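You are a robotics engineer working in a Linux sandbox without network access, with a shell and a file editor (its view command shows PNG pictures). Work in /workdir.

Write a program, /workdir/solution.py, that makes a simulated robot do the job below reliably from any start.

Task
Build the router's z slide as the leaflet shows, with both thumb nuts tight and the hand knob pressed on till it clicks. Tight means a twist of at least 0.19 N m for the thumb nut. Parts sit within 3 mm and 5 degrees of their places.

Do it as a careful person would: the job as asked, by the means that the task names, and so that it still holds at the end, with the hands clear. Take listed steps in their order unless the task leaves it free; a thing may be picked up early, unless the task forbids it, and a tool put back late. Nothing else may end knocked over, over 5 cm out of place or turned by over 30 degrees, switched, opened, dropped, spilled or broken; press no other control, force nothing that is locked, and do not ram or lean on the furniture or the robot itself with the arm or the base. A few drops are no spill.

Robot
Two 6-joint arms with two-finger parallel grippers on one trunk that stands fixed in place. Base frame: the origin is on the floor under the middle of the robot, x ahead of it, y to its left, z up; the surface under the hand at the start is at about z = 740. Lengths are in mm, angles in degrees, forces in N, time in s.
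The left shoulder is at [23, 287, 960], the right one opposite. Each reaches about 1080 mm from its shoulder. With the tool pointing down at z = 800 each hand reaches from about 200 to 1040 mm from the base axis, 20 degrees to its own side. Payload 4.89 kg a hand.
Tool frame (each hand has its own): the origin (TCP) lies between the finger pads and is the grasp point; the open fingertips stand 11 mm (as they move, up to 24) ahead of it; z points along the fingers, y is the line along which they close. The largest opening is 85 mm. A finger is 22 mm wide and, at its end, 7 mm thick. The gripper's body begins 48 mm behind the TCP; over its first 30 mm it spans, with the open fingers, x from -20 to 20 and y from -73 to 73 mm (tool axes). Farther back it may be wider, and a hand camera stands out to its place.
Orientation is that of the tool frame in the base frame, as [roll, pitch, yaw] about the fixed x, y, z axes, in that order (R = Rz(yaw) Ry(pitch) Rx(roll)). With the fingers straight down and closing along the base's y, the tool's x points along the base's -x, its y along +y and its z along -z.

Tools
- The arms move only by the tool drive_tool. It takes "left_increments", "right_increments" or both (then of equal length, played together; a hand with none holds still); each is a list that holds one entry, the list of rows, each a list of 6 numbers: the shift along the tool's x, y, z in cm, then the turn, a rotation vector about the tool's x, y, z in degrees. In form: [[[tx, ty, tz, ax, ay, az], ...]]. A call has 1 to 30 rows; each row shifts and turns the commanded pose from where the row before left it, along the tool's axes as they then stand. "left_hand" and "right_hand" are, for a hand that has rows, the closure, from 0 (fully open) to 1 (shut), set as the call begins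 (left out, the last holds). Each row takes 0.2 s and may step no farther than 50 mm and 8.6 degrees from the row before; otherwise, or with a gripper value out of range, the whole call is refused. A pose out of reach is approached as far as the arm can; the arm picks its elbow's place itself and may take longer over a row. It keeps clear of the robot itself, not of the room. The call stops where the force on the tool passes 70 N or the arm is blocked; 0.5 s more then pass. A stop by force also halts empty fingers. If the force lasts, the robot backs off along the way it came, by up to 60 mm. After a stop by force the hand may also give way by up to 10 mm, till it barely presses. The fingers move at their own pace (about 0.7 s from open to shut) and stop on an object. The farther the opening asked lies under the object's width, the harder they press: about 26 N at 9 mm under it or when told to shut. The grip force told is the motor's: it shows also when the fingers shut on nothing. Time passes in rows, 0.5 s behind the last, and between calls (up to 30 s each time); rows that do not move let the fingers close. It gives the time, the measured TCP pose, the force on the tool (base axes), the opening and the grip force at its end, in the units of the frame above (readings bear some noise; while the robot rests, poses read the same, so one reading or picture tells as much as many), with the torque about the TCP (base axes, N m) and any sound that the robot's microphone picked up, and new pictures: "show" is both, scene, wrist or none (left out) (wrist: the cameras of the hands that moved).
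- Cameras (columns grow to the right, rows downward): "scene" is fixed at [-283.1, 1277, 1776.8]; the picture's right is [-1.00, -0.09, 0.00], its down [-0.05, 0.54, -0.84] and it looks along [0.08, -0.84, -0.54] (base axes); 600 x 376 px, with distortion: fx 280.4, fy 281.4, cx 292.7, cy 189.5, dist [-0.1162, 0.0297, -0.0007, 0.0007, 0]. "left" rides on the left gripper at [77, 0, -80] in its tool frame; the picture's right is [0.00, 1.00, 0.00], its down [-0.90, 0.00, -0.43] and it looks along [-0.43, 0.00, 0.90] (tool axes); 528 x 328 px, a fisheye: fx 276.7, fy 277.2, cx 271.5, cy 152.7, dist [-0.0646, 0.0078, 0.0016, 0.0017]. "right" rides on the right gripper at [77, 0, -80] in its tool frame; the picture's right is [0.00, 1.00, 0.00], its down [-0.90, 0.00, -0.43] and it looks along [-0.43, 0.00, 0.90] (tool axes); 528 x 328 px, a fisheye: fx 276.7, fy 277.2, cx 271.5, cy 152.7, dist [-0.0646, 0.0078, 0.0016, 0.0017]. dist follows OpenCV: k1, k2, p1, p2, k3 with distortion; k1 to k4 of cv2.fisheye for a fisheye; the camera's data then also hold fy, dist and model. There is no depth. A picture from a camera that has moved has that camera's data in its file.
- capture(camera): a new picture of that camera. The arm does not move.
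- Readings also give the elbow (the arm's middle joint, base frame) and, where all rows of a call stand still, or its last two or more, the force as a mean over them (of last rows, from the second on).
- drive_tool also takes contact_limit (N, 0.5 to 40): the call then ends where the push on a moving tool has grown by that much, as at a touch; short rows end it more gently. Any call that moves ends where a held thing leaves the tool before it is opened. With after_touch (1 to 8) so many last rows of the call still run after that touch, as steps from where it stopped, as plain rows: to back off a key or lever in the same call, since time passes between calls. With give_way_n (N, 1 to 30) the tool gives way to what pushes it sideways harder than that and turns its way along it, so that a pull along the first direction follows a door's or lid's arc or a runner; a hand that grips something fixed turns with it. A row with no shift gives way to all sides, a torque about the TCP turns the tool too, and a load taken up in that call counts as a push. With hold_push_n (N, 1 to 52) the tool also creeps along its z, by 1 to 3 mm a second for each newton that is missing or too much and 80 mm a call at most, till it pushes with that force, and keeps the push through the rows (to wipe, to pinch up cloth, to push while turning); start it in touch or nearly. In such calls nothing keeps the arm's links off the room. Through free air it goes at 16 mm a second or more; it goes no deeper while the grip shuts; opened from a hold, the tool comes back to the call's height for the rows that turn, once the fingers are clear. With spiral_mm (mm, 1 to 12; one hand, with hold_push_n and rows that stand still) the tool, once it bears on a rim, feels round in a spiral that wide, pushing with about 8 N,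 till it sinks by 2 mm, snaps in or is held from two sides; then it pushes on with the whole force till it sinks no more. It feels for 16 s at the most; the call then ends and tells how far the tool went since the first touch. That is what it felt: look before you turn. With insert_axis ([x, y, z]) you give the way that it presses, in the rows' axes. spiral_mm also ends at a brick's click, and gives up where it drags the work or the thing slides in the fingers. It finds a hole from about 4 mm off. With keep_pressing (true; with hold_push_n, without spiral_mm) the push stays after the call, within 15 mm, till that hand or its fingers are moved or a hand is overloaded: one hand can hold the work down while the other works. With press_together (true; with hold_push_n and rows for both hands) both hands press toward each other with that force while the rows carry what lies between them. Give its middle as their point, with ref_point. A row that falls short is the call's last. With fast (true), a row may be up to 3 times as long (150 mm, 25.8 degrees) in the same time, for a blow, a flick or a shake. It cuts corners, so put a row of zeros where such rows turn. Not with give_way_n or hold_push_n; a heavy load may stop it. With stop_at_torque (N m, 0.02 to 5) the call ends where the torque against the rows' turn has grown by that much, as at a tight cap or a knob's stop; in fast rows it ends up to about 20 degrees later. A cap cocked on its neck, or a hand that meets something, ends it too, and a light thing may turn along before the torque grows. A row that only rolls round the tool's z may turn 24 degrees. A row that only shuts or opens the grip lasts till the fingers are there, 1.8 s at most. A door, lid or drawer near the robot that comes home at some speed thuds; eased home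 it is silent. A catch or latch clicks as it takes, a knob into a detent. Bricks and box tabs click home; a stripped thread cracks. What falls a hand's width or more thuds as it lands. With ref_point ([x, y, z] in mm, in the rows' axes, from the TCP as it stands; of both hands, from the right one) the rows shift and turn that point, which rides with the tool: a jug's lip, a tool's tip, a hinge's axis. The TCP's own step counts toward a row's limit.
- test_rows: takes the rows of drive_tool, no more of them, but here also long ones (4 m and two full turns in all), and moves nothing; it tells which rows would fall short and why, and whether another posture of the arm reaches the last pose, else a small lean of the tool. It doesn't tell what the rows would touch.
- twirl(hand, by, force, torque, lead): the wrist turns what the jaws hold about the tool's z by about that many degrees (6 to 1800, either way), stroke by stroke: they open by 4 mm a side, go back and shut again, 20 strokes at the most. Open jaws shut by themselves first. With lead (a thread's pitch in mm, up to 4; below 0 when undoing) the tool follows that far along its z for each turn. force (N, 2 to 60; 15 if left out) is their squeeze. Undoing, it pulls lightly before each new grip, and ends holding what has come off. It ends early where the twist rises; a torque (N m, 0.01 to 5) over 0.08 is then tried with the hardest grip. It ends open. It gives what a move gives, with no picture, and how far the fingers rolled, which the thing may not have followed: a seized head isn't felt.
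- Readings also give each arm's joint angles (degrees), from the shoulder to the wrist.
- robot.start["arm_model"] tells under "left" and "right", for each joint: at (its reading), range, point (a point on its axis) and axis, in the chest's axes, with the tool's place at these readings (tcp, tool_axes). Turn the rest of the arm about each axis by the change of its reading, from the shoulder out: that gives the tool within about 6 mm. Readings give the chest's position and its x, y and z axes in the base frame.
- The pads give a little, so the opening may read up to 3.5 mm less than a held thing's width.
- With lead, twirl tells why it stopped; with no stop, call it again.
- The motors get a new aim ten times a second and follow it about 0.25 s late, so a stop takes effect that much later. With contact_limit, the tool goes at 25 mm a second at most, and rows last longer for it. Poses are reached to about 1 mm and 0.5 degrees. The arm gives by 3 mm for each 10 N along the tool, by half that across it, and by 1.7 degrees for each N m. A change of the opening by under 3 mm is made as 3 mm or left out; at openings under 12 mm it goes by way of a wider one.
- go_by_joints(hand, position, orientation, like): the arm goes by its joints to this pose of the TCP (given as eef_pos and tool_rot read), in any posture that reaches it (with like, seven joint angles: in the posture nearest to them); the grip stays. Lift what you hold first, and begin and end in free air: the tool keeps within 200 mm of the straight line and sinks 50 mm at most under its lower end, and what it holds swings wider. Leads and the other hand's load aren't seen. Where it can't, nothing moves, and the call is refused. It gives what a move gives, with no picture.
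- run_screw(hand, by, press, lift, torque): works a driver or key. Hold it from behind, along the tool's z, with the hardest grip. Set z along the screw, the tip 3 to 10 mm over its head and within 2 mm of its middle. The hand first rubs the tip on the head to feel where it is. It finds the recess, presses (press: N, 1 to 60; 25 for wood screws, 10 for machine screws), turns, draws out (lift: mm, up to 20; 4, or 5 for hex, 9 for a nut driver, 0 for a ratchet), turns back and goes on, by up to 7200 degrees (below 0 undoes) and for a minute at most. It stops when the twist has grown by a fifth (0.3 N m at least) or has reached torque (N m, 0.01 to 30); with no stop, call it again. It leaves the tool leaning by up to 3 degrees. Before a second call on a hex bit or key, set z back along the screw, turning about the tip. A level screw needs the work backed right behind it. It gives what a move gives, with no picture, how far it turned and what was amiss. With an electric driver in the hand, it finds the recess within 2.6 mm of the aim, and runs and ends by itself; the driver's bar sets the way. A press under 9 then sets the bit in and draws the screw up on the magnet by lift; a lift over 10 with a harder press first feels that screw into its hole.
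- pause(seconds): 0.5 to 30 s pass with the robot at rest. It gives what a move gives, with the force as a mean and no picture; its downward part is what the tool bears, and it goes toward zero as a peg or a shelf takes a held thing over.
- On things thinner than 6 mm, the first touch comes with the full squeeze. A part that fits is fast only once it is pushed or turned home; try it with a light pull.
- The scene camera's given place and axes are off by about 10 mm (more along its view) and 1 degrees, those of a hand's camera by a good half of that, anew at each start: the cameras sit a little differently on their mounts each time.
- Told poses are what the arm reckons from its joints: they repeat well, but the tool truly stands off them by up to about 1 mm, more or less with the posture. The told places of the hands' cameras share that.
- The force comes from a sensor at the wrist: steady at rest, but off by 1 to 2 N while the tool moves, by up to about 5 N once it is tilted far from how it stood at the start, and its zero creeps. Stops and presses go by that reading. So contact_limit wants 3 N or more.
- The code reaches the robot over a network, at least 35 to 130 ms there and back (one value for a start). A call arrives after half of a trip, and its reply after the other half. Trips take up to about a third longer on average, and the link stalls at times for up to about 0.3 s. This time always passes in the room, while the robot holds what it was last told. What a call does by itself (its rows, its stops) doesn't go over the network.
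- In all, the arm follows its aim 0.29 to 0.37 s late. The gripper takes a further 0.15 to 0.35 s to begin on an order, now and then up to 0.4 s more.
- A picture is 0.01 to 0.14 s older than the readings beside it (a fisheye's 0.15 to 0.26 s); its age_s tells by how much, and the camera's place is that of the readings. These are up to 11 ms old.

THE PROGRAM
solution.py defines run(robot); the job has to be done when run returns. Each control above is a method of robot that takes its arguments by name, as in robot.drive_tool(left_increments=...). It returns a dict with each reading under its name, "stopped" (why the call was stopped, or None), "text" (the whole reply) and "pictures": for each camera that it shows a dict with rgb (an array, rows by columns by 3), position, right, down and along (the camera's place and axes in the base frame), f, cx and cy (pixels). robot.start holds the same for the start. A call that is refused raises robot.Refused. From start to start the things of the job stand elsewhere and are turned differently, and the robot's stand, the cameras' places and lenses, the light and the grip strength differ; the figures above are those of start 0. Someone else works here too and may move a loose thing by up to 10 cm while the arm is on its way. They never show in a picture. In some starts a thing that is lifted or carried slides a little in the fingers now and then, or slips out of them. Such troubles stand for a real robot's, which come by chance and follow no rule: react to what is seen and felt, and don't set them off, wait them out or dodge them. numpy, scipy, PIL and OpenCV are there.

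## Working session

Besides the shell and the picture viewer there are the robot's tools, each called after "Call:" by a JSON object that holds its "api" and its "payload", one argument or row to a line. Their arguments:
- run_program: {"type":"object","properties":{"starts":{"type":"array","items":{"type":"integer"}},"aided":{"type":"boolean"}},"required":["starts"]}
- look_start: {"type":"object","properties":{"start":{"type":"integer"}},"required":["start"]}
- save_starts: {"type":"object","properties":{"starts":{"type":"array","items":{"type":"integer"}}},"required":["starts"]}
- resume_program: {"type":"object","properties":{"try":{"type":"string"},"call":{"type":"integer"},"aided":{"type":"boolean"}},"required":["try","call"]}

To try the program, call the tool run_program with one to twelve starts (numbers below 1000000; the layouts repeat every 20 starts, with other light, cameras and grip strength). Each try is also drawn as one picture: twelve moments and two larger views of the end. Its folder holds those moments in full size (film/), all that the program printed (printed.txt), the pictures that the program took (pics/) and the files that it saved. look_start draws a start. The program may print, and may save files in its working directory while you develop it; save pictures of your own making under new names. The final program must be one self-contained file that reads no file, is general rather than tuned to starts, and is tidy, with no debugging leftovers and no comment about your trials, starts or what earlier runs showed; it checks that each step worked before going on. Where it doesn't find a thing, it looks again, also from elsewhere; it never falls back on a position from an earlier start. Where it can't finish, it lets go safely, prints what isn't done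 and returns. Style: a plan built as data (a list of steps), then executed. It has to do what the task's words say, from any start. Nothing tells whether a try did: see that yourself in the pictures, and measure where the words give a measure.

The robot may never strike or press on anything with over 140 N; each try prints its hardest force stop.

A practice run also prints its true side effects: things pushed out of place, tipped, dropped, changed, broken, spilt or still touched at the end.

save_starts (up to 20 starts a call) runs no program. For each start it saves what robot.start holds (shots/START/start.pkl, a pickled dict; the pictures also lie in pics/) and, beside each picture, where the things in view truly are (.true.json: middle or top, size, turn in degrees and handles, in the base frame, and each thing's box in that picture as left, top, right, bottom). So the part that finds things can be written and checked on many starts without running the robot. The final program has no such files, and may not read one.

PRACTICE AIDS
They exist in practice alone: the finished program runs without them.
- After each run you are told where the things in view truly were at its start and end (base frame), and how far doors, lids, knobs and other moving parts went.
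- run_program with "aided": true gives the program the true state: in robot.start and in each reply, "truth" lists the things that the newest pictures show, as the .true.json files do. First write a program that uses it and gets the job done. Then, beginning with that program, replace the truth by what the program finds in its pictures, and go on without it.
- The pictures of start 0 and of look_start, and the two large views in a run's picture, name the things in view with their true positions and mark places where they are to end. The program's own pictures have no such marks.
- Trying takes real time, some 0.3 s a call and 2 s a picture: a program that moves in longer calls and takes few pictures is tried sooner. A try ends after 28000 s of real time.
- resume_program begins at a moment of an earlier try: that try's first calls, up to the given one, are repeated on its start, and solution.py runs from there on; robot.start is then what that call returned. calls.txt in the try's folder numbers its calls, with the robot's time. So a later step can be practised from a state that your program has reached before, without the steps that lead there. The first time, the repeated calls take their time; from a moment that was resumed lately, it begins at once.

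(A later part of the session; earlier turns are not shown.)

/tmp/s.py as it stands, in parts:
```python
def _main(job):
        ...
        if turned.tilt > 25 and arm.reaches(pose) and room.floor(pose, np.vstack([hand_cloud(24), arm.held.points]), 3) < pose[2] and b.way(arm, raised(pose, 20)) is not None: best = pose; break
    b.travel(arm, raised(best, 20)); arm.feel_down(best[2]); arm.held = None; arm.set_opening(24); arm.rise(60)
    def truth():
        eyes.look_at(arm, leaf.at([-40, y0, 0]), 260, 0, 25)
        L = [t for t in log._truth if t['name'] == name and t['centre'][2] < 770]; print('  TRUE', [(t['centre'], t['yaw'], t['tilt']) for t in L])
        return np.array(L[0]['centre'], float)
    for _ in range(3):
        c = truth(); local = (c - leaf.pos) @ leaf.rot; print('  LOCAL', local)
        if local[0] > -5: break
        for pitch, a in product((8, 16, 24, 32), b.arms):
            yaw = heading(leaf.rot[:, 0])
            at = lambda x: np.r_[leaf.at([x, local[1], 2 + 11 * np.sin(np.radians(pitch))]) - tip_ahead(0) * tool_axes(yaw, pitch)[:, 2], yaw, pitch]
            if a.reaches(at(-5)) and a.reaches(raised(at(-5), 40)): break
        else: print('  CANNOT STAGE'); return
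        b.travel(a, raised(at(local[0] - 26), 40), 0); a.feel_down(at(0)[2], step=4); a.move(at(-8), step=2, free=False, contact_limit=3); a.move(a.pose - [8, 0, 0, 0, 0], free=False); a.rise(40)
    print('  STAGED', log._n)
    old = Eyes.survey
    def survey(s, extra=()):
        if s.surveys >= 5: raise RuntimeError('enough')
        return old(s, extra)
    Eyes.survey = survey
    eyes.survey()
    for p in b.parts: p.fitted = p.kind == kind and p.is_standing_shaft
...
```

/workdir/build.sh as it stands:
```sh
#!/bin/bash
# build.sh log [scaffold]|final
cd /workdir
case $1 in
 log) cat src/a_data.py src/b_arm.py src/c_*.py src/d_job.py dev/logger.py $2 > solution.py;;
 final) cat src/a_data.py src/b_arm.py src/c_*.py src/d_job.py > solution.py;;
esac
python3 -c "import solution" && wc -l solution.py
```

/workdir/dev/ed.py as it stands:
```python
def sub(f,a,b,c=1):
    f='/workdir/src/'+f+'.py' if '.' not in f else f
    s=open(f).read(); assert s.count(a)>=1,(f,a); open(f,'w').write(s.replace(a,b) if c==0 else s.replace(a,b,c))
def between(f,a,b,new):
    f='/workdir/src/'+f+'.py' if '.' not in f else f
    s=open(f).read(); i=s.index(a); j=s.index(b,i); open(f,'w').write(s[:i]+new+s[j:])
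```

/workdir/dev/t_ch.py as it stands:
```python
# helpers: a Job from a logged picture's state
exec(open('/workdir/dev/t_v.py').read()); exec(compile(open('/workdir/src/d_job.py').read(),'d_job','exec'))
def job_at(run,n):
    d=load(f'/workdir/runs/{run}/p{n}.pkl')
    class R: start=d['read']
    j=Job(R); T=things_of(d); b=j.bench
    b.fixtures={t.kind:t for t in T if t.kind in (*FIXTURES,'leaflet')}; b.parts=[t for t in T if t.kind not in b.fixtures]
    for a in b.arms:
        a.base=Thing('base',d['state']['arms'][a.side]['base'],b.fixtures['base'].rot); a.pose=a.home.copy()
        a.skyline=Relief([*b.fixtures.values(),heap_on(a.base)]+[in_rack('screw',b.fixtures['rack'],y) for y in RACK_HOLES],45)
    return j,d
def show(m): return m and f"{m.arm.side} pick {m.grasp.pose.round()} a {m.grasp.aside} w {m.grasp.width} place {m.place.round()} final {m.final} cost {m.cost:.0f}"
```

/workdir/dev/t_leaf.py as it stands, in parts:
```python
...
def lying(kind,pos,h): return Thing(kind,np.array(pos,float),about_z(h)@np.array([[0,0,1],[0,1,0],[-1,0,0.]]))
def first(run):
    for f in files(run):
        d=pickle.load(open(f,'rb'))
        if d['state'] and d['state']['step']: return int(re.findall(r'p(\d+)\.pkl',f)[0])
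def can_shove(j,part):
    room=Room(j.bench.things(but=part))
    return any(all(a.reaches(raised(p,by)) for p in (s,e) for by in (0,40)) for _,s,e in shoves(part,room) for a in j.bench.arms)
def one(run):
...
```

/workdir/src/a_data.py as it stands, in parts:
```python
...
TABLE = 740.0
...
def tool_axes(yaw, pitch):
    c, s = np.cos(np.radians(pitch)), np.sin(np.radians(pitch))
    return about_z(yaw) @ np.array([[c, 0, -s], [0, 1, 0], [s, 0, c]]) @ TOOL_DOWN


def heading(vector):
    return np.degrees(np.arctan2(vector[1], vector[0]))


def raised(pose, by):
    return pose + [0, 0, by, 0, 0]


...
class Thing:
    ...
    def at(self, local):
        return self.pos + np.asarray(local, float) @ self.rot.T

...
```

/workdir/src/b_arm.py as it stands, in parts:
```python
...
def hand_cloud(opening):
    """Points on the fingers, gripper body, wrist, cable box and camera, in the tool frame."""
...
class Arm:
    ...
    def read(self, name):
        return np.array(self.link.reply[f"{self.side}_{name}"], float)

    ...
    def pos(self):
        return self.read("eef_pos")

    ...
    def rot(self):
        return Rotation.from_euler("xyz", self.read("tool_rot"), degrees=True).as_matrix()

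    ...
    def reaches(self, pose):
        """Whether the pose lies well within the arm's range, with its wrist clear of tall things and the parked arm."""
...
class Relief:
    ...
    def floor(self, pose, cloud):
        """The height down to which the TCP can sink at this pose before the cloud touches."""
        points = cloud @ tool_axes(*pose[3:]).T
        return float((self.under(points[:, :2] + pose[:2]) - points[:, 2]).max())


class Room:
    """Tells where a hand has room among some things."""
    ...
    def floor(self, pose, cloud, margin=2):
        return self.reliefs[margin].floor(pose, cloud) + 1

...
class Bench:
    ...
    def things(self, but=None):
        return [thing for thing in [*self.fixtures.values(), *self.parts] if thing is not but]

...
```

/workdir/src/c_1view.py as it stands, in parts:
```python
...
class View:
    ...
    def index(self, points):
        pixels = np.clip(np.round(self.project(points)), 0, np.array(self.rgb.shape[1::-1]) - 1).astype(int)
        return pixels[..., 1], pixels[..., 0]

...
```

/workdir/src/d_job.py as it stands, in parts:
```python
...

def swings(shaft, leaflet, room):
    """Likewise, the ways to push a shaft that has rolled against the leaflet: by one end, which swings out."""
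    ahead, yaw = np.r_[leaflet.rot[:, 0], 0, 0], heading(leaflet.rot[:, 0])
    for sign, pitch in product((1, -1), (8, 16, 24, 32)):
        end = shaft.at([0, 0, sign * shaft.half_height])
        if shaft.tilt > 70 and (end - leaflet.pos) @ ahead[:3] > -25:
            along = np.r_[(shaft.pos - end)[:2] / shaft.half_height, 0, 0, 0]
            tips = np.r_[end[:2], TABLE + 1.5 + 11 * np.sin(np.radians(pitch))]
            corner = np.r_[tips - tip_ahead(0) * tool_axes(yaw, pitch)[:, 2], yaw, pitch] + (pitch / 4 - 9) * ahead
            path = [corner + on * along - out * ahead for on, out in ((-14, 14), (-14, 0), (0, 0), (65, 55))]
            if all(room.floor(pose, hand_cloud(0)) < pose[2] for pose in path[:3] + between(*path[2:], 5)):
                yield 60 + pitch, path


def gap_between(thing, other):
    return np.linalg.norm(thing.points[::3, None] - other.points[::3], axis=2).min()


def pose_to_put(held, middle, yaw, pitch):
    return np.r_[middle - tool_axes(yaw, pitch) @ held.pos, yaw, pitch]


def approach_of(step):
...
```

```bash
cd /workdir/dev; cat > /tmp/t6.py <<'E'
exec(open('/workdir/dev/t_leaf.py').read().split("def one")[0])
for run in sys.argv[1:]:
    j,d=job_at(run,first(run)); b=j.bench; leaf=b.fixtures['leaflet']; leaf.pos=leaf.at([4.5,0,0]); keep=[p for p in b.parts if p.kind=='screw']
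    y0=((b.fixtures['base'].pos-leaf.pos)@leaf.rot)[1]; out=''
    for dy in (0,60,120,180):
        out+='  '
        for gap in (0,7,14,22):
            rod=lying('rod',leaf.at([-1-gap,y0+dy,5]),heading(leaf.rot[:,1])); b.parts=keep+[rod]
            W=[w for _,w in swings(rod,leaf,Room([t for t in b.things(but=rod) if t is not leaf]))]
            R=[w for w in W for a in b.arms if all(a.reaches(raised(p,by)) for p in w for by in (0,40))]
            out+='s' if can_shove(j,rod) else str(min(w[0][4] for w in R)//8)[0] if R else 'r' if W else '.'
    print(run,b.fixtures['base'].pos.round(),leaf.pos.round(),out,flush=True)
E
export OMP_NUM_THREADS=1; (python3 /tmp/t6.py 037_start10{0..9} > /tmp/a.txt 2>&1 &  python3 /tmp/t6.py 038_start11{0..9} > /tmp/b.txt 2>&1; wait); cat /tmp/a.txt /tmp/b.txt
```

```text
Traceback (most recent call last):
  File "/tmp/t6.py", line 11, in <module>
    out+='s' if can_shove(j,rod) else str(min(w[0][4] for w in R)//8)[0] if R else 'r' if W else '.'
                ~~~~~~~~~^^^^^^^
  File "<string>", line 10, in can_shove
  File "<string>", line 10, in <genexpr>
ValueError: not enough values to unpack (expected 3, got 2)
Traceback (most recent call last):
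  File "/tmp/t6.py", line 11, in <module>
    out+='s' if can_shove(j,rod) else str(min(w[0][4] for w in R)//8)[0] if R else 'r' if W else '.'
                ~~~~~~~~~^^^^^^^
  File "<string>", line 10, in can_shove
  File "<string>", line 10, in <genexpr>
ValueError: not enough values to unpack (expected 3, got 2)
```

```bash
cd /workdir/dev; sed -i 's/for p in (s,e) for by in (0,40)) for _,s,e in/for p in w for by in (0,40)) for _,w in/' t_leaf.py; export OMP_NUM_THREADS=1; (python3 /tmp/t6.py 037_start10{0..9} > /tmp/a.txt 2>&1 &  python3 /tmp/t6.py 038_start11{0..9} > /tmp/b.txt 2>&1; wait); cat /tmp/a.txt /tmp/b.txt
```

```text
037_start100 [794.   0. 740.] [986. 105. 740.]   rrrr  r..s  rrrr  ...s
037_start101 [594.  -0. 740.] [763. -24. 740.]   111s  ..ss  .sss  ssss
037_start102 [695.  -1. 740.] [875.  55. 740.]   111s  ...s  111s  1sss
037_start103 [795.  50. 740.] [959.  33. 740.]   rr1s  ...s  r11s  rrss
037_start104 [645. 151. 740.] [846.  79. 740.]   111s  1sss  1sss  ssss
037_start105 [744.   0. 740.] [941.  85. 740.]   111s  11.s  111s  .sss
037_start106 [595. 100. 740.] [759. 199. 740.]   11ss  ...s  1..s  11.s
037_start107 [695. 101. 740.] [859.  93. 740.]   11.s  ...s  1sss  .sss
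037_start108 [746.  -1. 740.] [934. 111. 740.]   111s  ...s  111s  111s
037_start109 [744. 101. 740.] [925. 121. 740.]   111s  ...s  111s  1..s
038_start110 [844. 100. 740.] [1005.   27.  740.]   rrrr  ....  rrrs  ssss
038_start111 [745.  50. 740.] [953.  11. 740.]   111s  1.ss  11ss  ssss
038_start112 [595.  -1. 740.] [812.  -9. 740.]   111s  111s  1sss  ssss
038_start113 [744.   1. 740.] [941.  -4. 740.]   111s  111s  111s  11ss
038_start114 [695. 100. 740.] [859. 189. 740.]   111s  ...s  ...s  ...s
038_start115 [745.  99. 740.] [910.  41. 740.]   1..s  ...s  ....  ....
038_start116 [694.   0. 740.] [907. -40. 740.]   111s  111s  11ss  1sss
038_start117 [695.  51. 740.] [868. -50. 740.]   111s  .sss  ssss  ssss
038_start118 [796.  -1. 740.] [980.  84. 740.]   222s  ...s  ...s  ...s
038_start119 [744.  50. 740.] [952.  66. 740.]   111s  111s  111s  1sss
```

```bash
cd /workdir; PYTHONPATH=dev python3 - <<'E'
from ed import *
s=open('src/d_job.py').read(); a=s.index('def swings('); b=s.index('def gap_between')
new='''def swings(shaft, leaflet, room):
    """Likewise, the ways to push a shaft that has rolled against the leaflet: by one end, which swings out.

    The hand keeps before a slope like the leaflet's that would just touch the shaft.
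    """
    ahead, hand = np.r_[leaflet.rot[:, 0], 0, 0], hand_cloud(0)
    for sign, turn, pitch in product((1, -1), (0, 15, -15, 30, -30, 45, -45), (0, 8, 16, 24)):
        end, yaw = shaft.at([0, 0, sign * shaft.half_height]), heading(ahead) + turn
        along, points = np.r_[(shaft.pos - end)[:2] / shaft.half_height, 0, 0, 0], hand @ tool_axes(yaw, pitch).T
        heights, forward = points[:, 2] - points[:, 2].min() + 1.5, points @ ahead[:3]
        back = (forward - 0.52 * heights).max() - 1.5
        meets_end = (heights < 7.5) & (np.abs(forward - back) < 2.5)
        if shaft.tilt > 70 and (end - leaflet.pos) @ ahead[:3] > -30 and meets_end.any():
            corner = np.r_[end[:2], TABLE + 1.5 - points[:, 2].min(), yaw, pitch] - back * ahead
            corner -= (points[meets_end] @ along[:3]).max() * along
            for swing in (55, 42, 30):
                path = [corner + on * along - out * ahead for on, out in ((-12, 12), (-12, 0), (3, 0), (swing + 5, swing))]
                if all(room.floor(pose, hand) < pose[2] for pose in path[:3] + between(*path[2:], 5)):
                    yield 120 - swing + pitch + abs(turn) / 3, path


'''
open('src/d_job.py','w').write(s[:a]+new+s[b:])
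s=open('dev/s_leaf.py').read()
s=s.replace("at(-8), step=2","at(_TO), step=2").replace("local[0] > -5","local[0] > _TO + 14").replace("a.reaches(at(-5)) and a.reaches(raised(at(-5), 40))","a.reaches(at(_TO)) and a.reaches(raised(at(_TO), 40))")
open('dev/s_leaf.py','w').write(s)
E
cd dev; sed -i 's/str(min(w\[0\]\[4\] for w in R)\/\/8)\[0\]/str(max(np.linalg.norm(w[3]-w[2]) for w in R)*.7)[0]/' /tmp/t6.py; export OMP_NUM_THREADS=1; (python3 /tmp/t6.py 037_start10{0..9} > /tmp/a.txt 2>&1 &  python3 /tmp/t6.py 038_start11{0..9} > /tmp/b.txt 2>&1; wait); cat /tmp/a.txt /tmp/b.txt; cd ..; (cat dev/s_leaf.py; echo "_KIND, _Y, _TO = 'rod', 50, -19") > /tmp/s.py; ./build.sh log /tmp/s.py
```

```text
037_start100 [794.   0. 740.] [986. 105. 740.]   3355  555s  5555  544s
037_start101 [594.  -0. 740.] [763. -24. 740.]   555s  55ss  4sss  ssss
037_start102 [695.  -1. 740.] [875.  55. 740.]   555s  555s  555s  5sss
037_start103 [795.  50. 740.] [959.  33. 740.]   555s  555s  555s  55ss
037_start104 [645. 151. 740.] [846.  79. 740.]   555s  5sss  5sss  ssss
037_start105 [744.   0. 740.] [941.  85. 740.]   555s  555s  555s  5sss
037_start106 [595. 100. 740.] [759. 199. 740.]   55ss  555s  555s  555s
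037_start107 [695. 101. 740.] [859.  93. 740.]   555s  555s  5sss  5sss
037_start108 [746.  -1. 740.] [934. 111. 740.]   555s  555s  555s  555s
037_start109 [744. 101. 740.] [925. 121. 740.]   555s  555s  555s  555s
038_start110 [844. 100. 740.] [1005.   27.  740.]   rrr4  5555  r55s  ssss
038_start111 [745.  50. 740.] [953.  11. 740.]   555s  55ss  55ss  ssss
038_start112 [595.  -1. 740.] [812.  -9. 740.]   555s  555s  5sss  ssss
038_start113 [744.   1. 740.] [941.  -4. 740.]   555s  555s  555s  55ss
038_start114 [695. 100. 740.] [859. 189. 740.]   555s  555s  544s  433s
038_start115 [745.  99. 740.] [910.  41. 740.]   555s  444s  333.  ....
038_start116 [694.   0. 740.] [907. -40. 740.]   555s  555s  55ss  5sss
038_start117 [695.  51. 740.] [868. -50. 740.]   555s  5sss  ssss  ssss
038_start118 [796.  -1. 740.] [980.  84. 740.]   555s  555s  544s  433s
038_start119 [744.  50. 740.] [952.  66. 740.]   555s  555s  555s  5sss
2160 solution.py
```

Call:
{"api": "run_program", "payload": {
  "starts": [102,112,107],
  "aided": true
}}

```text
start 102: the program ran to its end; ended at 907 s after 371 calls; force stops 0; side effects: none; picture: runs/044_start102/film.png
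truly, at the start (base frame, mm): ball bearing middle [692.0, -210.0, 754.0], turned -80.0 degrees; guide rod middle [745.0, 270.0, 809.0], turned -90.0 degrees; rubber buffer middle [900.0, -281.0, 745.0], turned 44.0 degrees; flanged bush middle [785.0, -322.0, 757.0], turned -3.0 degrees; ball bearing middle [720.0, -155.0, 752.0], turned -91.0 degrees; guide rod middle [745.0, 160.0, 809.0], turned -90.0 degrees; rubber buffer middle [755.0, -73.0, 745.0], turned -89.0 degrees; flanged bush middle [781.0, -19.0, 757.0], turned -153.0 degrees; carriage middle [520.0, -30.0, 754.0], turned 169.0 degrees; lead screw middle [745.0, 215.0, 816.0], turned -90.0 degrees; top bridge middle [824.0, 124.0, 747.0], turned 89.0 degrees; spacer middle [614.0, -86.0, 745.0], turned -109.0 degrees; thumb nut middle [655.0, 112.0, 748.0], turned -126.0 degrees; thumb nut middle [820.0, -159.0, 748.0], turned 164.0 degrees; hand knob middle [528.0, -316.0, 750.0], turned 72.0 degrees
truly, at the end (base frame, mm): ball bearing middle [692.0, -210.0, 754.0], turned -80.0 degrees; guide rod middle [745.0, 270.0, 809.0], turned -90.0 degrees; rubber buffer middle [900.0, -281.0, 745.0], turned 44.0 degrees; flanged bush middle [785.0, -322.0, 757.0], turned -3.0 degrees; ball bearing middle [720.0, -155.0, 752.0], turned -91.0 degrees; guide rod middle [874.0, 61.0, 745.0], turned 1.0 degrees; rubber buffer middle [755.0, -73.0, 745.0], turned -89.0 degrees; flanged bush middle [781.0, -19.0, 757.0], turned -153.0 degrees; carriage middle [520.0, -30.0, 754.0], turned 169.0 degrees; lead screw middle [745.0, 215.0, 816.0], turned -90.0 degrees; top bridge middle [824.0, 124.0, 747.0], turned 89.0 degrees; spacer middle [614.0, -86.0, 745.0], turned -109.0 degrees; thumb nut middle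 [655.0, 112.0, 748.0], turned -126.0 degrees; thumb nut middle [820.0, -159.0, 748.0], turned 164.0 degrees; hand knob middle [528.0, -316.0, 750.0], turned 72.0 degrees; slide leaflet middle [976.0, 57.0, 873.0], turned -89.0 degrees
truly, parts that move: flat box right lid wing turns from 90 (shut) to 0 (open) degrees: 0 at the start, 0 to 0 on the way, 0 at the end; flat box lid flap turns from 90 (shut) to 0 (open) degrees: 0 at the start, 0 to 0 on the way, 0 at the end
y", line 2150, in survey
    if s.surveys >= 5: raise RuntimeError('enough')
                       ^^^^^^^^^^^^^^^^^^^^^^^^^^^^
RuntimeError: enough

start 112: the program ran to its end; ended at 570 s after 256 calls; force stops 0; side effects: none; picture: runs/044_start112/film.png
truly, at the start (base frame, mm): ball bearing middle [582.0, -198.0, 752.0], turned -86.0 degrees; guide rod middle [645.0, 270.0, 809.0], turned -90.0 degrees; rubber buffer middle [763.0, -78.0, 745.0], turned -88.0 degrees; flanged bush middle [678.0, 64.0, 757.0], turned 40.0 degrees; ball bearing middle [630.0, -196.0, 752.0], turned -81.0 degrees; guide rod middle [645.0, 160.0, 809.0], turned -90.0 degrees; rubber buffer middle [494.0, -142.0, 745.0], turned -121.0 degrees; flanged bush middle [821.0, -294.0, 757.0], turned -161.0 degrees; carriage middle [425.0, 304.0, 754.0], turned 72.0 degrees; lead screw middle [645.0, 215.0, 816.0], turned -90.0 degrees; top bridge middle [573.0, 380.0, 747.0], turned 41.0 degrees; spacer middle [468.0, 12.0, 745.0], turned 116.0 degrees; thumb nut middle [391.0, 68.0, 748.0], turned 133.0 degrees; thumb nut middle [387.0, -242.0, 748.0], turned 52.0 degrees; hand knob middle [514.0, 109.0, 750.0], turned -120.0 degrees
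truly, at the end (base frame, mm): ball bearing middle [582.0, -198.0, 752.0], turned -86.0 degrees; guide rod middle [645.0, 270.0, 809.0], turned -90.0 degrees; rubber buffer middle [763.0, -78.0, 745.0], turned -88.0 degrees; flanged bush middle [678.0, 64.0, 757.0], turned 40.0 degrees; ball bearing middle [630.0, -196.0, 752.0], turned -81.0 degrees; guide rod middle [595.0, -34.0, 817.0], turned -106.0 degrees; rubber buffer middle [494.0, -142.0, 745.0], turned -121.0 degrees; flanged bush middle [821.0, -294.0, 757.0], turned -161.0 degrees; carriage middle [425.0, 304.0, 754.0], turned 72.0 degrees; lead screw middle [645.0, 215.0, 816.0], turned -90.0 degrees; top bridge middle [573.0, 380.0, 747.0], turned 41.0 degrees; spacer middle [468.0, 12.0, 745.0], turned 116.0 degrees; thumb nut middle [391.0, 68.0, 748.0], turned 133.0 degrees; thumb nut middle [387.0, -242.0, 748.0], turned 52.0 degrees; hand knob middle [514.0, 109.0, 750.0], turned -120.0 degrees; flat box lid flap middle [570.0, 570.0, 741.0], turned to 0.0 degrees (shut 90.0, open 0.0)
truly, parts that move: flat box lid flap turns from 90 (shut) to 0 (open) degrees: 0 at the start, 0 to 0 on the way, 0 at the end; flat box right lid wing turns from 90 (shut) to 0 (open) degrees: 0 at the start, 0 to 0 on the way, 0 at the end

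start 107: the program ran to its end; ended at 912 s after 384 calls; force stops 0; side effects: none; picture: runs/044_start107/film.png
truly, at the start (base frame, mm): ball bearing middle [732.0, -100.0, 752.0], turned -79.0 degrees; guide rod middle [745.0, 370.0, 809.0], turned -90.0 degrees; rubber buffer middle [476.0, -37.0, 745.0], turned -12.0 degrees; flanged bush middle [823.0, 16.0, 757.0], turned 179.0 degrees; ball bearing middle [688.0, -111.0, 755.0], turned -83.0 degrees; guide rod middle [745.0, 260.0, 809.0], turned -90.0 degrees; rubber buffer middle [594.0, -241.0, 745.0], turned 141.0 degrees; flanged bush middle [760.0, 43.0, 757.0], turned -35.0 degrees; carriage middle [843.0, 376.0, 754.0], turned -37.0 degrees; lead screw middle [745.0, 315.0, 816.0], turned -90.0 degrees; top bridge middle [560.0, 30.0, 747.0], turned 107.0 degrees; spacer middle [781.0, -16.0, 745.0], turned 168.0 degrees; thumb nut middle [645.0, 224.0, 748.0], turned -173.0 degrees; thumb nut middle [524.0, -175.0, 748.0], turned 19.0 degrees; hand knob middle [519.0, -95.0, 750.0], turned -128.0 degrees
truly, at the end (base frame, mm): ball bearing middle [732.0, -100.0, 752.0], turned -79.0 degrees; guide rod middle [745.0, 370.0, 809.0], turned -90.0 degrees; rubber buffer middle [476.0, -37.0, 745.0], turned -12.0 degrees; flanged bush middle [823.0, 16.0, 757.0], turned 179.0 degrees; ball bearing middle [688.0, -111.0, 755.0], turned -83.0 degrees; guide rod middle [851.0, 172.0, 745.0], turned 0.0 degrees; rubber buffer middle [594.0, -241.0, 745.0], turned 141.0 degrees; flanged bush middle [760.0, 43.0, 757.0], turned -35.0 degrees; carriage middle [843.0, 376.0, 754.0], turned -37.0 degrees; lead screw middle [745.0, 315.0, 816.0], turned -90.0 degrees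; top bridge middle [560.0, 30.0, 747.0], turned 107.0 degrees; spacer middle [781.0, -16.0, 745.0], turned 168.0 degrees; thumb nut middle [645.0, 224.0, 748.0], turned -173.0 degrees; thumb nut middle [524.0, -175.0, 748.0], turned 19.0 degrees; hand knob middle [519.0, -95.0, 750.0], turned -128.0 degrees; slide leaflet middle [958.0, 97.0, 873.0], turned -88.0 degrees
truly, parts that move: flat box lid flap turns from 90 (shut) to 0 (open) degrees: 0 at the start, 0 to 0 on the way, 0 at the end; flat box right lid wing turns from 90 (shut) to 0 (open) degrees: 0 at the start, 0 to 0 on the way, 0 at the end
y", line 2150, in survey
    if s.surveys >= 5: raise RuntimeError('enough')
                       ^^^^^^^^^^^^^^^^^^^^^^^^^^^^
RuntimeError: enough
```

```bash
cd /workdir; for s in 102 112 107; do echo == $s; grep -v "^[0-9]" runs/044_start$s/log.txt | grep -v "^ *File\|^    " | sed -n '7,$p' | cut -c1-110 | head -26; done
```

```text
== 102
  TRUE [([835.0, 29.0, 755.0], 3.0, 80)]
  LOCAL [-43.9 -21.6  15. ]
  TRUE [([875.0, 29.0, 745.0], 1.0, 90)]
  LOCAL [ -3.9 -22.3   5. ]
  STAGED 75
  ok SURVEY 14 parts: screw[744,214,816]T0 carriage[519,-30,754]T0 bridge[824,124,747]T0 rod[745,269,809]T0 kn
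  MISSING 1
  ok SURVEY 15 parts: screw[744,214,816]T0 carriage[519,-30,754]T0 bridge[824,123,747]T0 rod[745,269,809]T0 kn
STEP first guide rod
  ok EXAM 0.46 rod [874.5  27.7 745. ] T90/90 err [-0.5 -1.3  0. ]
  NO MOVE
  EXAM 0.13 rod [744.8 158.7 809. ] T0/0 err [  -0.2 -111.3    0. ]
  NO MOVE
  SHOVE rod calls 9
  ok SURVEY 15 parts: screw[744,214,816]T0 carriage[519,-30,754]T0 bridge[823,124,747]T0 rod[875,35,745]T90 kn
  ok EXAM 0.51 rod [874.8  33.1 745. ] T90/90 err [-0.2 -1.9  0. ]
  NO MOVE
  NO MOVE
  SHOVE rod calls 10
  ok SURVEY 15 parts: screw[744,214,816]T0 carriage[519,-30,754]T0 bridge[824,124,747]T0 rod[874,41,747]T89 kn
  ok SURVEY 15 parts: screw[744,214,816]T0 carriage[519,-30,754]T0 bridge[824,124,747]T0 rod[874,41,747]T89 kn
  ok EXAM 0.48 rod [874.2  41.4 747.1] T89/90 err [-0.8 -0.6  2.1]
  NO MOVE
  EXAM 0.12 rod [744.6 158.3 809. ] T0/0 err [  -0.4 -111.7    0. ]
  EXAM 0.20 rod [729.3 198.8 835. ] T1/0 err [-15.7 -71.2  26. ]
  NO MOVE
== 112
  TRUE [([760.0, 56.0, 745.0], 6.0, 90)]
  LOCAL [-44.4  66.3   5. ]
  TRUE [([765.0, 57.0, 745.0], 6.0, 90)]
  LOCAL [-39.3  66.8   5. ]
  TRUE [([765.0, 57.0, 745.0], 6.0, 90)]
  LOCAL [-39.3  66.8   5. ]
  STAGED 90
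  ok SURVEY 15 parts: screw[645,213,816]T0 carriage[425,303,754]T0 bridge[573,378,747]T0 rod[645,268,809]T0 kn
STEP first guide rod
  ok EXAM 0.57 rod [766.6  54.9 745.1] T90/90 err [ 1.6 -2.1  0.1]
  NO MOVE
  EXAM 0.07 rod [643.5 157.  809. ] T3/0 err [  -1.5 -113.    -0. ]
  EXAM 0.03 rod [759.  118.6 745. ] T90/90 err [-6.  61.6  0. ]
  SHOVE rod calls 5
  ok SURVEY 15 parts: screw[645,214,816]T0 carriage[425,302,754]T0 bridge[573,378,747]T0 knob[515,107,750]T0 b
  ok EXAM 0.56 rod [728.2  48.  745.1] T90/90 err [ 1.2 -3.   0.1]
  ok MOVE left pick [721  89 767 -81  36] a 0 w 10.0 place [604 -16 859  68 -54] cost 20
  ok CONF q 0.60 shift [-0.2 -0.3  0. ] rod [728.1  47.7 745.1] T90/90 err [ 1.1 -3.3  0.1]
first guide rod: stopped in row 3 (left hand): the held thing left the tool
  SEAT 0.10 dz 14.8 None
  ok SURVEY 15 parts: screw[645,213,816]T0 carriage[425,304,754]T0 bridge[572,380,747]T0 knob[515,107,750]T0 b
  ok EXAM 0.62 rod [727.2  46.9 746.5] T90/90 err [ 0.2 -2.1  1.5]
  ok MOVE left pick [720  88 768 -80  36] a 0 w 10.0 place [604 -16 859  68 -54] cost 24
  ok CONF q 0.63 shift [ 0.5  0.9 -0. ] rod [727.6  47.8 746.5] T90/90 err [ 0.6 -1.2  1.5]
  HELD [ 1.4 -0.5  1.8] m 0.54 rod [595.3 -38.8 860. ] T0/0 err [ 0.3 -1.8  0. ]
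  ok WORK True calls 1 left -6.4
== 107
  TRUE [([812.0, 146.0, 745.0], 2.0, 90)]
  LOCAL [-44.7  55.    5. ]
  TRUE [([854.0, 148.0, 745.0], 2.0, 90)]
  LOCAL [-2.6 55.6  5. ]
  STAGED 76
  ok SURVEY 15 parts: screw[744,316,816]T0 carriage[842,377,754]T0 bridge[559,31,747]T0 rod[744,372,809]T0 kno
STEP first guide rod
  ok EXAM 0.49 rod [854.3 147.9 745. ] T90/90 err [ 0.3 -0.1  0. ]
  NO MOVE
  EXAM 0.10 rod [743.2 260.8 809. ] T0/0 err [  -1.8 -109.2   -0. ]
  SHOVE rod calls 7
  ok SURVEY 15 parts: screw[746,315,816]T0 carriage[842,377,754]T0 bridge[559,31,747]T0 rod[855,150,745]T90 kn
  ok EXAM 0.60 rod [851.2 157.3 747.5] T90/90 err [-1.8  1.3  2.5]
  NO MOVE
  SHOVE rod calls 7
  ok SURVEY 15 parts: screw[744,316,816]T0 carriage[842,377,754]T0 bridge[559,31,747]T0 rod[851,163,748]T90 kn
  ok SURVEY 15 parts: screw[744,316,816]T0 carriage[842,377,754]T0 bridge[560,31,747]T0 rod[850,164,748]T90 kn
  ok EXAM 0.63 rod [850.5 163.1 747.5] T90/90 err [-1.5  1.1  2.5]
  NO MOVE
  EXAM 0.10 rod [743.2 261.3 809. ] T0/0 err [  -1.8 -108.7    0. ]
  EXAM 0.18 rod [735.1 328.6 835. ] T0/0 err [ -9.9 -41.4  26. ]
  SHOVE rod calls 7
  ok SURVEY 15 parts: screw[744,316,816]T0 carriage[842,377,754]T0 bridge[559,32,747]T0 rod[852,168,746]T92 kn
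  ok SURVEY 15 parts: screw[744,316,816]T0 carriage[842,377,754]T0 bridge[559,31,747]T0 rod[851,168,746]T92 kn
  ok EXAM 0.64 rod [850.6 169.2 745.6] T92/90 err [-0.4  1.2  0.6]
  NO MOVE
```

```bash
cd /workdir; for s in 102 107; do grep -B9 -m1 "SHOVE" runs/044_start$s/log.txt | grep contact | cut -c1-200; done; sed -n '/LOCAL/,/STAGED/p' runs/044_start112/log.txt | grep "contact" | cut -c1-200 | head -3; cat dev/mkres.py
```

```text
140 r drive contact_limit=6.0 d=[-0.1,-0.1,39.9] n=11 -> t=327.7 p=[854.4,-51.9,764.7] r=[179.8,0.1,-179.1] f=[0.6,0.0,0.0] w=0.0 g=28.8 [bush [781,-19,757] -153/0] 
141 r drive contact_limit=8 d=[-12.0,0.0,0.0] n=4 -> t=329.2 p=[866.1,-52.7,764.8] r=[179.8,0.1,-179.1] f=[0.0,-0.1,-0.2] w=0.0 g=28.9 [rod [875,29,745] 1/90] 
142 r drive contact_limit=8 d=[-0.1,15.0,0.0] n=4 -> t=330.8 p=[866.6,-37.2,765.0] r=[179.8,0.1,-179.1] f=[0.6,-0.3,0.4] w=0.0 g=28.8 [rod [875,34,745] 1/90] 
143 r drive contact_limit=8 d=[54.7,57.0,0.0] n=17 -> t=335.0 p=[810.6,19.2,764.6] r=[179.8,0.1,-179.1] f=[0.6,0.0,0.1] w=0.0 g=29.0 [bush [781,-19,757] -153/0] 
120 l drive contact_limit=6.0 d=[-0.0,-0.1,39.9] n=11 -> t=280.4 p=[836.3,65.6,764.9] r=[180.0,0.2,-163.1] f=[0.2,0.0,1.1] w=0.0 g=20.1 [bush [823,16,757] 179/0] 
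121 l drive contact_limit=8 d=[-11.6,-3.1,0.0] n=4 -> t=281.9 p=[847.5,65.8,764.8] r=[180.0,0.2,-163.1] f=[-0.3,-0.1,0.5] w=0.0 g=18.9 [bush [823,16,757] 179/0] 
122 l drive contact_limit=8 d=[-3.7,14.5,0.0] n=4 -> t=283.4 p=[847.5,80.7,765.2] r=[180.0,0.2,-163.1] f=[0.3,-0.4,0.5] w=0.0 g=19.4 [rod [854,151,745] 2/90] 
123 l drive contact_limit=8 d=[39.0,69.5,0.0] n=17 -> t=287.5 p=[790.0,134.9,765.2] r=[180.0,0.2,-163.1] f=[0.0,0.0,0.8] w=0.0 g=19.5 [rod [853,156,745] 1/90] 
69 l drive contact_limit=6.0 d=[5.7,0.0,39.6] n=11 -> t=164.0 p=[730.8,52.7,766.8] r=[179.9,8.1,-173.8] f=[0.5,-0.1,0.3] w=0.0 g=29.9 [rod [760,56,745] 6/90] 
70 l drive contact_limit=3 d=[-50.9,-0.0,7.2] n=27 -> t=166.6 p=[747.0,55.0,766.2] r=[179.9,8.0,-173.8] f=[0.3,-0.3,0.2] w=0.0 g=27.1 [rod [765,57,745] 6/90] stopped in row 10 (left hand): TOUCH
78 l drive contact_limit=6.0 d=[5.6,0.0,39.5] n=11 -> t=179.4 p=[736.1,54.2,766.2] r=[-179.9,7.9,-174.0] f=[0.3,0.0,0.7] w=0.0 g=27.6 [rod [765,57,745] 6/90] 
# mkres.py RUN CALL [steps] : writes /tmp/res.py, a scaffold that goes on from that call (as after a mishap)
import sys,glob,re,pickle,numpy as np
run,call=sys.argv[1],int(sys.argv[2]); n=int(sys.argv[3]) if len(sys.argv)>3 else 99
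F=sorted((int(re.findall(r'p(\d+)\.pkl',f)[0]),f) for f in glob.glob(f'/workdir/runs/{run}/p*.pkl'))
M={}; st=None
for k,f in [x for x in F if x[0]>call][:1]+[x for x in F if x[0]<=call][::-1]:
    d=pickle.load(open(f,'rb')); s=d['state']; st=st or s
    M.setdefault(d['side'],(s['mount'].tolist(),s['base'][0].tolist(),s['base'][1].tolist()))
    if len(M)==2: break
T=[(k,p.tolist(),r.tolist(),f) for k,p,r,f in st['things']]
open('/tmp/res.py','w').write(f'''

def _main(job):
    b = job.bench
    for a in b.arms:
        m, p, r = {M!r}[a.side]; a.mount = np.array(m); a.base = Thing('base', np.array(p), np.array(r))
    T = [Thing(k, np.array(p), np.array(r), f) for k, p, r, f in {T!r}]
    b.fixtures = {{t.kind: t for t in T if t.kind in (*FIXTURES, 'leaflet')}}; b.parts = [t for t in T if t.kind not in b.fixtures]
    for a in b.arms: a.skyline = Relief([*b.fixtures.values(), heap_on(a.base)] + [in_rack('screw', b.fixtures['rack'], y) for y in RACK_HOLES], 45)
    i = [s.name for s in PLAN].index({st['step'][0]!r}); first = [1]; old = Job.bring
    def bring(s, step):
        if first: first.pop(); raise Mishap('resumed')
        return old(s, step)
    Job.bring = bring
    try:
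        for step in PLAN[i:i + {n}]: job.do(step)
        print('The z slide is built.')
    except Mishap as m: print('Stopped', m)
''')
print(st['step'][0])
```

```bash
cd /workdir && ls && wc -l src/* old/final_1.py && diff -r old/src_ctx9 src
```

```text
build.sh
dev
ev.sh
kin.sh
mont.py
old
pics
res.sh
runs
sd.sh
shots
sm.sh
solution.py
src
start0
tab.py
v
   221 src/a_data.py
   298 src/b_arm.py
   498 src/c_1view.py
   421 src/c_2find.py
   581 src/d_job.py
  1973 old/final_1.py
  3992 total
diff -r old/src_ctx9/a_data.py src/a_data.py
82c82,83
<     "leaflet": [block(193 - 0.7 * z, 420, z, z + 12, x=96 + 0.2 * z) for z in range(0, 265, 12)],
---
>     "leaflet": [block(193 - 0.6 * z, 420 / len(ys), z, z + 12, 96 + 0.2 * z, y) for z in range(0, 265, 12)
>                 for ys in [(-168, -84, 0, 84, 168) if z < 36 else (0,)] for y in ys],
diff -r old/src_ctx9/c_1view.py src/c_1view.py
351c351
<             heights, hulls = (6,), [thing.at(outline(block(16, 420, 0, 0, x=12)))]
---
>             heights, hulls = (0,), [thing.at(outline(block(16, 420, 0, 0, x=14)))]
diff -r old/src_ctx9/c_2find.py src/c_2find.py
109a110,126
> def by_the_leaflet(kind, views, leaflet, others):
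>     """Guesses at a shaft that has rolled against the leaflet, where it shows only as a bulge of the white foot."""
>     plan, (across, along) = Map(views, others, leaflet.pos[:2], (200, 300), 2), np.mgrid[-26:10:0.5, -290:291]
>     cells = (leaflet.at(np.dstack([across, along, 0 * along]))[..., :2] - plan.grid[0, 0]) / plan.cell
>     blue = ndimage.map_coordinates(plan.share(BLUE_TABLE, 0), np.moveaxis(cells, -1, 0), order=1) > 0.5
>     foot = np.where(blue[:8].all(0), 0.5 * blue.sum(0) - 26, np.nan)
>     deepest, middle = 3, None
>     for at in range(85, len(foot) - 85, 2):
>         before, body, after = (foot[at + first:at + last] for first, last in ((-85, -68), (-58, 58), (68, 85)))
>         if all(np.isfinite(piece).mean() > 0.6 for piece in (before, body, after)):
>             depth = min(np.nanmean(before), np.nanmean(after)) - np.nanmean(body)
>             if depth > deepest:
>                 deepest, middle = depth, leaflet.at([np.nanmedian(body) + 2.5, along[0, at], 0])
>     lying = [resting(kind, heading(leaflet.rot[:, 1]) + turn, TILT_WHEN_LYING.get(kind, 90)) for turn in (0, 180)]
>     return [stance.carried_by(middle, np.eye(3)) for stance in lying if middle is not None]
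> 
> 
233c250
<                 yaws = range(-39, 40, 3) if kind == "leaflet" else range(-88, 90, 4)
---
>                 yaws = range(-39, 40) if kind == "leaflet" else range(-88, 90, 4)
302a320,322
>         for kind in filter(self.missing, SHAFTS):
>             leaflet = bench.fixtures["leaflet"]
>             self.take_stock(plan, [by_the_leaflet(kind, views, leaflet, bench.things(but=leaflet))], 0.3)
diff -r old/src_ctx9/d_job.py src/d_job.py
94c94
<     """All ways to push the part with the shut fingertips, as (cost, first pose, last pose)."""
---
>     """All ways to push the part with the shut fingertips, as (cost, poses to go through)."""
115c115
<                     yield length / 10 + abs(aside) + off_middle + abs(pitch) / 5 + abs(yaw) / 60, start, start + (length + 8) * ahead
---
>                     yield length / 10 + abs(aside) + off_middle + abs(pitch) / 5 + abs(yaw) / 60, [start, start + (length + 8) * ahead]
118a119,139
> def swings(shaft, leaflet, room):
>     """Likewise, the ways to push a shaft that has rolled against the leaflet: by one end, which swings out.
> 
>     The hand keeps before a slope like the leaflet's that would just touch the shaft.
>     """
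>     ahead, hand = np.r_[leaflet.rot[:, 0], 0, 0], hand_cloud(0)
>     for sign, turn, pitch in product((1, -1), (0, 15, -15, 30, -30, 45, -45), (0, 8, 16, 24)):
>         end, yaw = shaft.at([0, 0, sign * shaft.half_height]), heading(ahead) + turn
>         along, points = np.r_[(shaft.pos - end)[:2] / shaft.half_height, 0, 0, 0], hand @ tool_axes(yaw, pitch).T
>         heights, forward = points[:, 2] - points[:, 2].min() + 1.5, points @ ahead[:3]
>         back = (forward - 0.52 * heights).max() - 1.5
>         meets_end = (heights < 7.5) & (np.abs(forward - back) < 2.5)
>         if shaft.tilt > 70 and (end - leaflet.pos) @ ahead[:3] > -30 and meets_end.any():
>             corner = np.r_[end[:2], TABLE + 1.5 - points[:, 2].min(), yaw, pitch] - back * ahead
>             corner -= (points[meets_end] @ along[:3]).max() * along
>             for swing in (55, 42, 30):
>                 path = [corner + on * along - out * ahead for on, out in ((-12, 12), (-12, 0), (3, 0), (swing + 5, swing))]
>                 if all(room.floor(pose, hand) < pose[2] for pose in path[:3] + between(*path[2:], 5)):
>                     yield 120 - swing + pitch + abs(turn) / 3, path
> 
> 
279,280c300,304
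<         room = Room(self.bench.things(but=part))
<         for _, start, end in sorted(shoves(part, room), key=lambda shove: shove[0]):
---
>         others, leaflet = self.bench.things(but=part), self.bench.fixtures["leaflet"]
>         ways = list(shoves(part, Room(others)))
>         if part.kind in SHAFTS:
>             ways += swings(part, leaflet, Room([thing for thing in others if thing is not leaflet]))
>         for _, (start, *path) in sorted(ways, key=lambda way: way[0]):
282c306
<                 if all(arm.reaches(raised(pose, by)) for pose in (start, end) for by in (0, 40)):
---
>                 if all(arm.reaches(raised(pose, by)) for pose in (start, *path) for by in (0, 40)):
286c310,311
<                             arm.move(end, step=5, free=False, contact_limit=8)
---
>                             for pose in path:
>                                 arm.move(pose, step=5, free=False, contact_limit=8)
```

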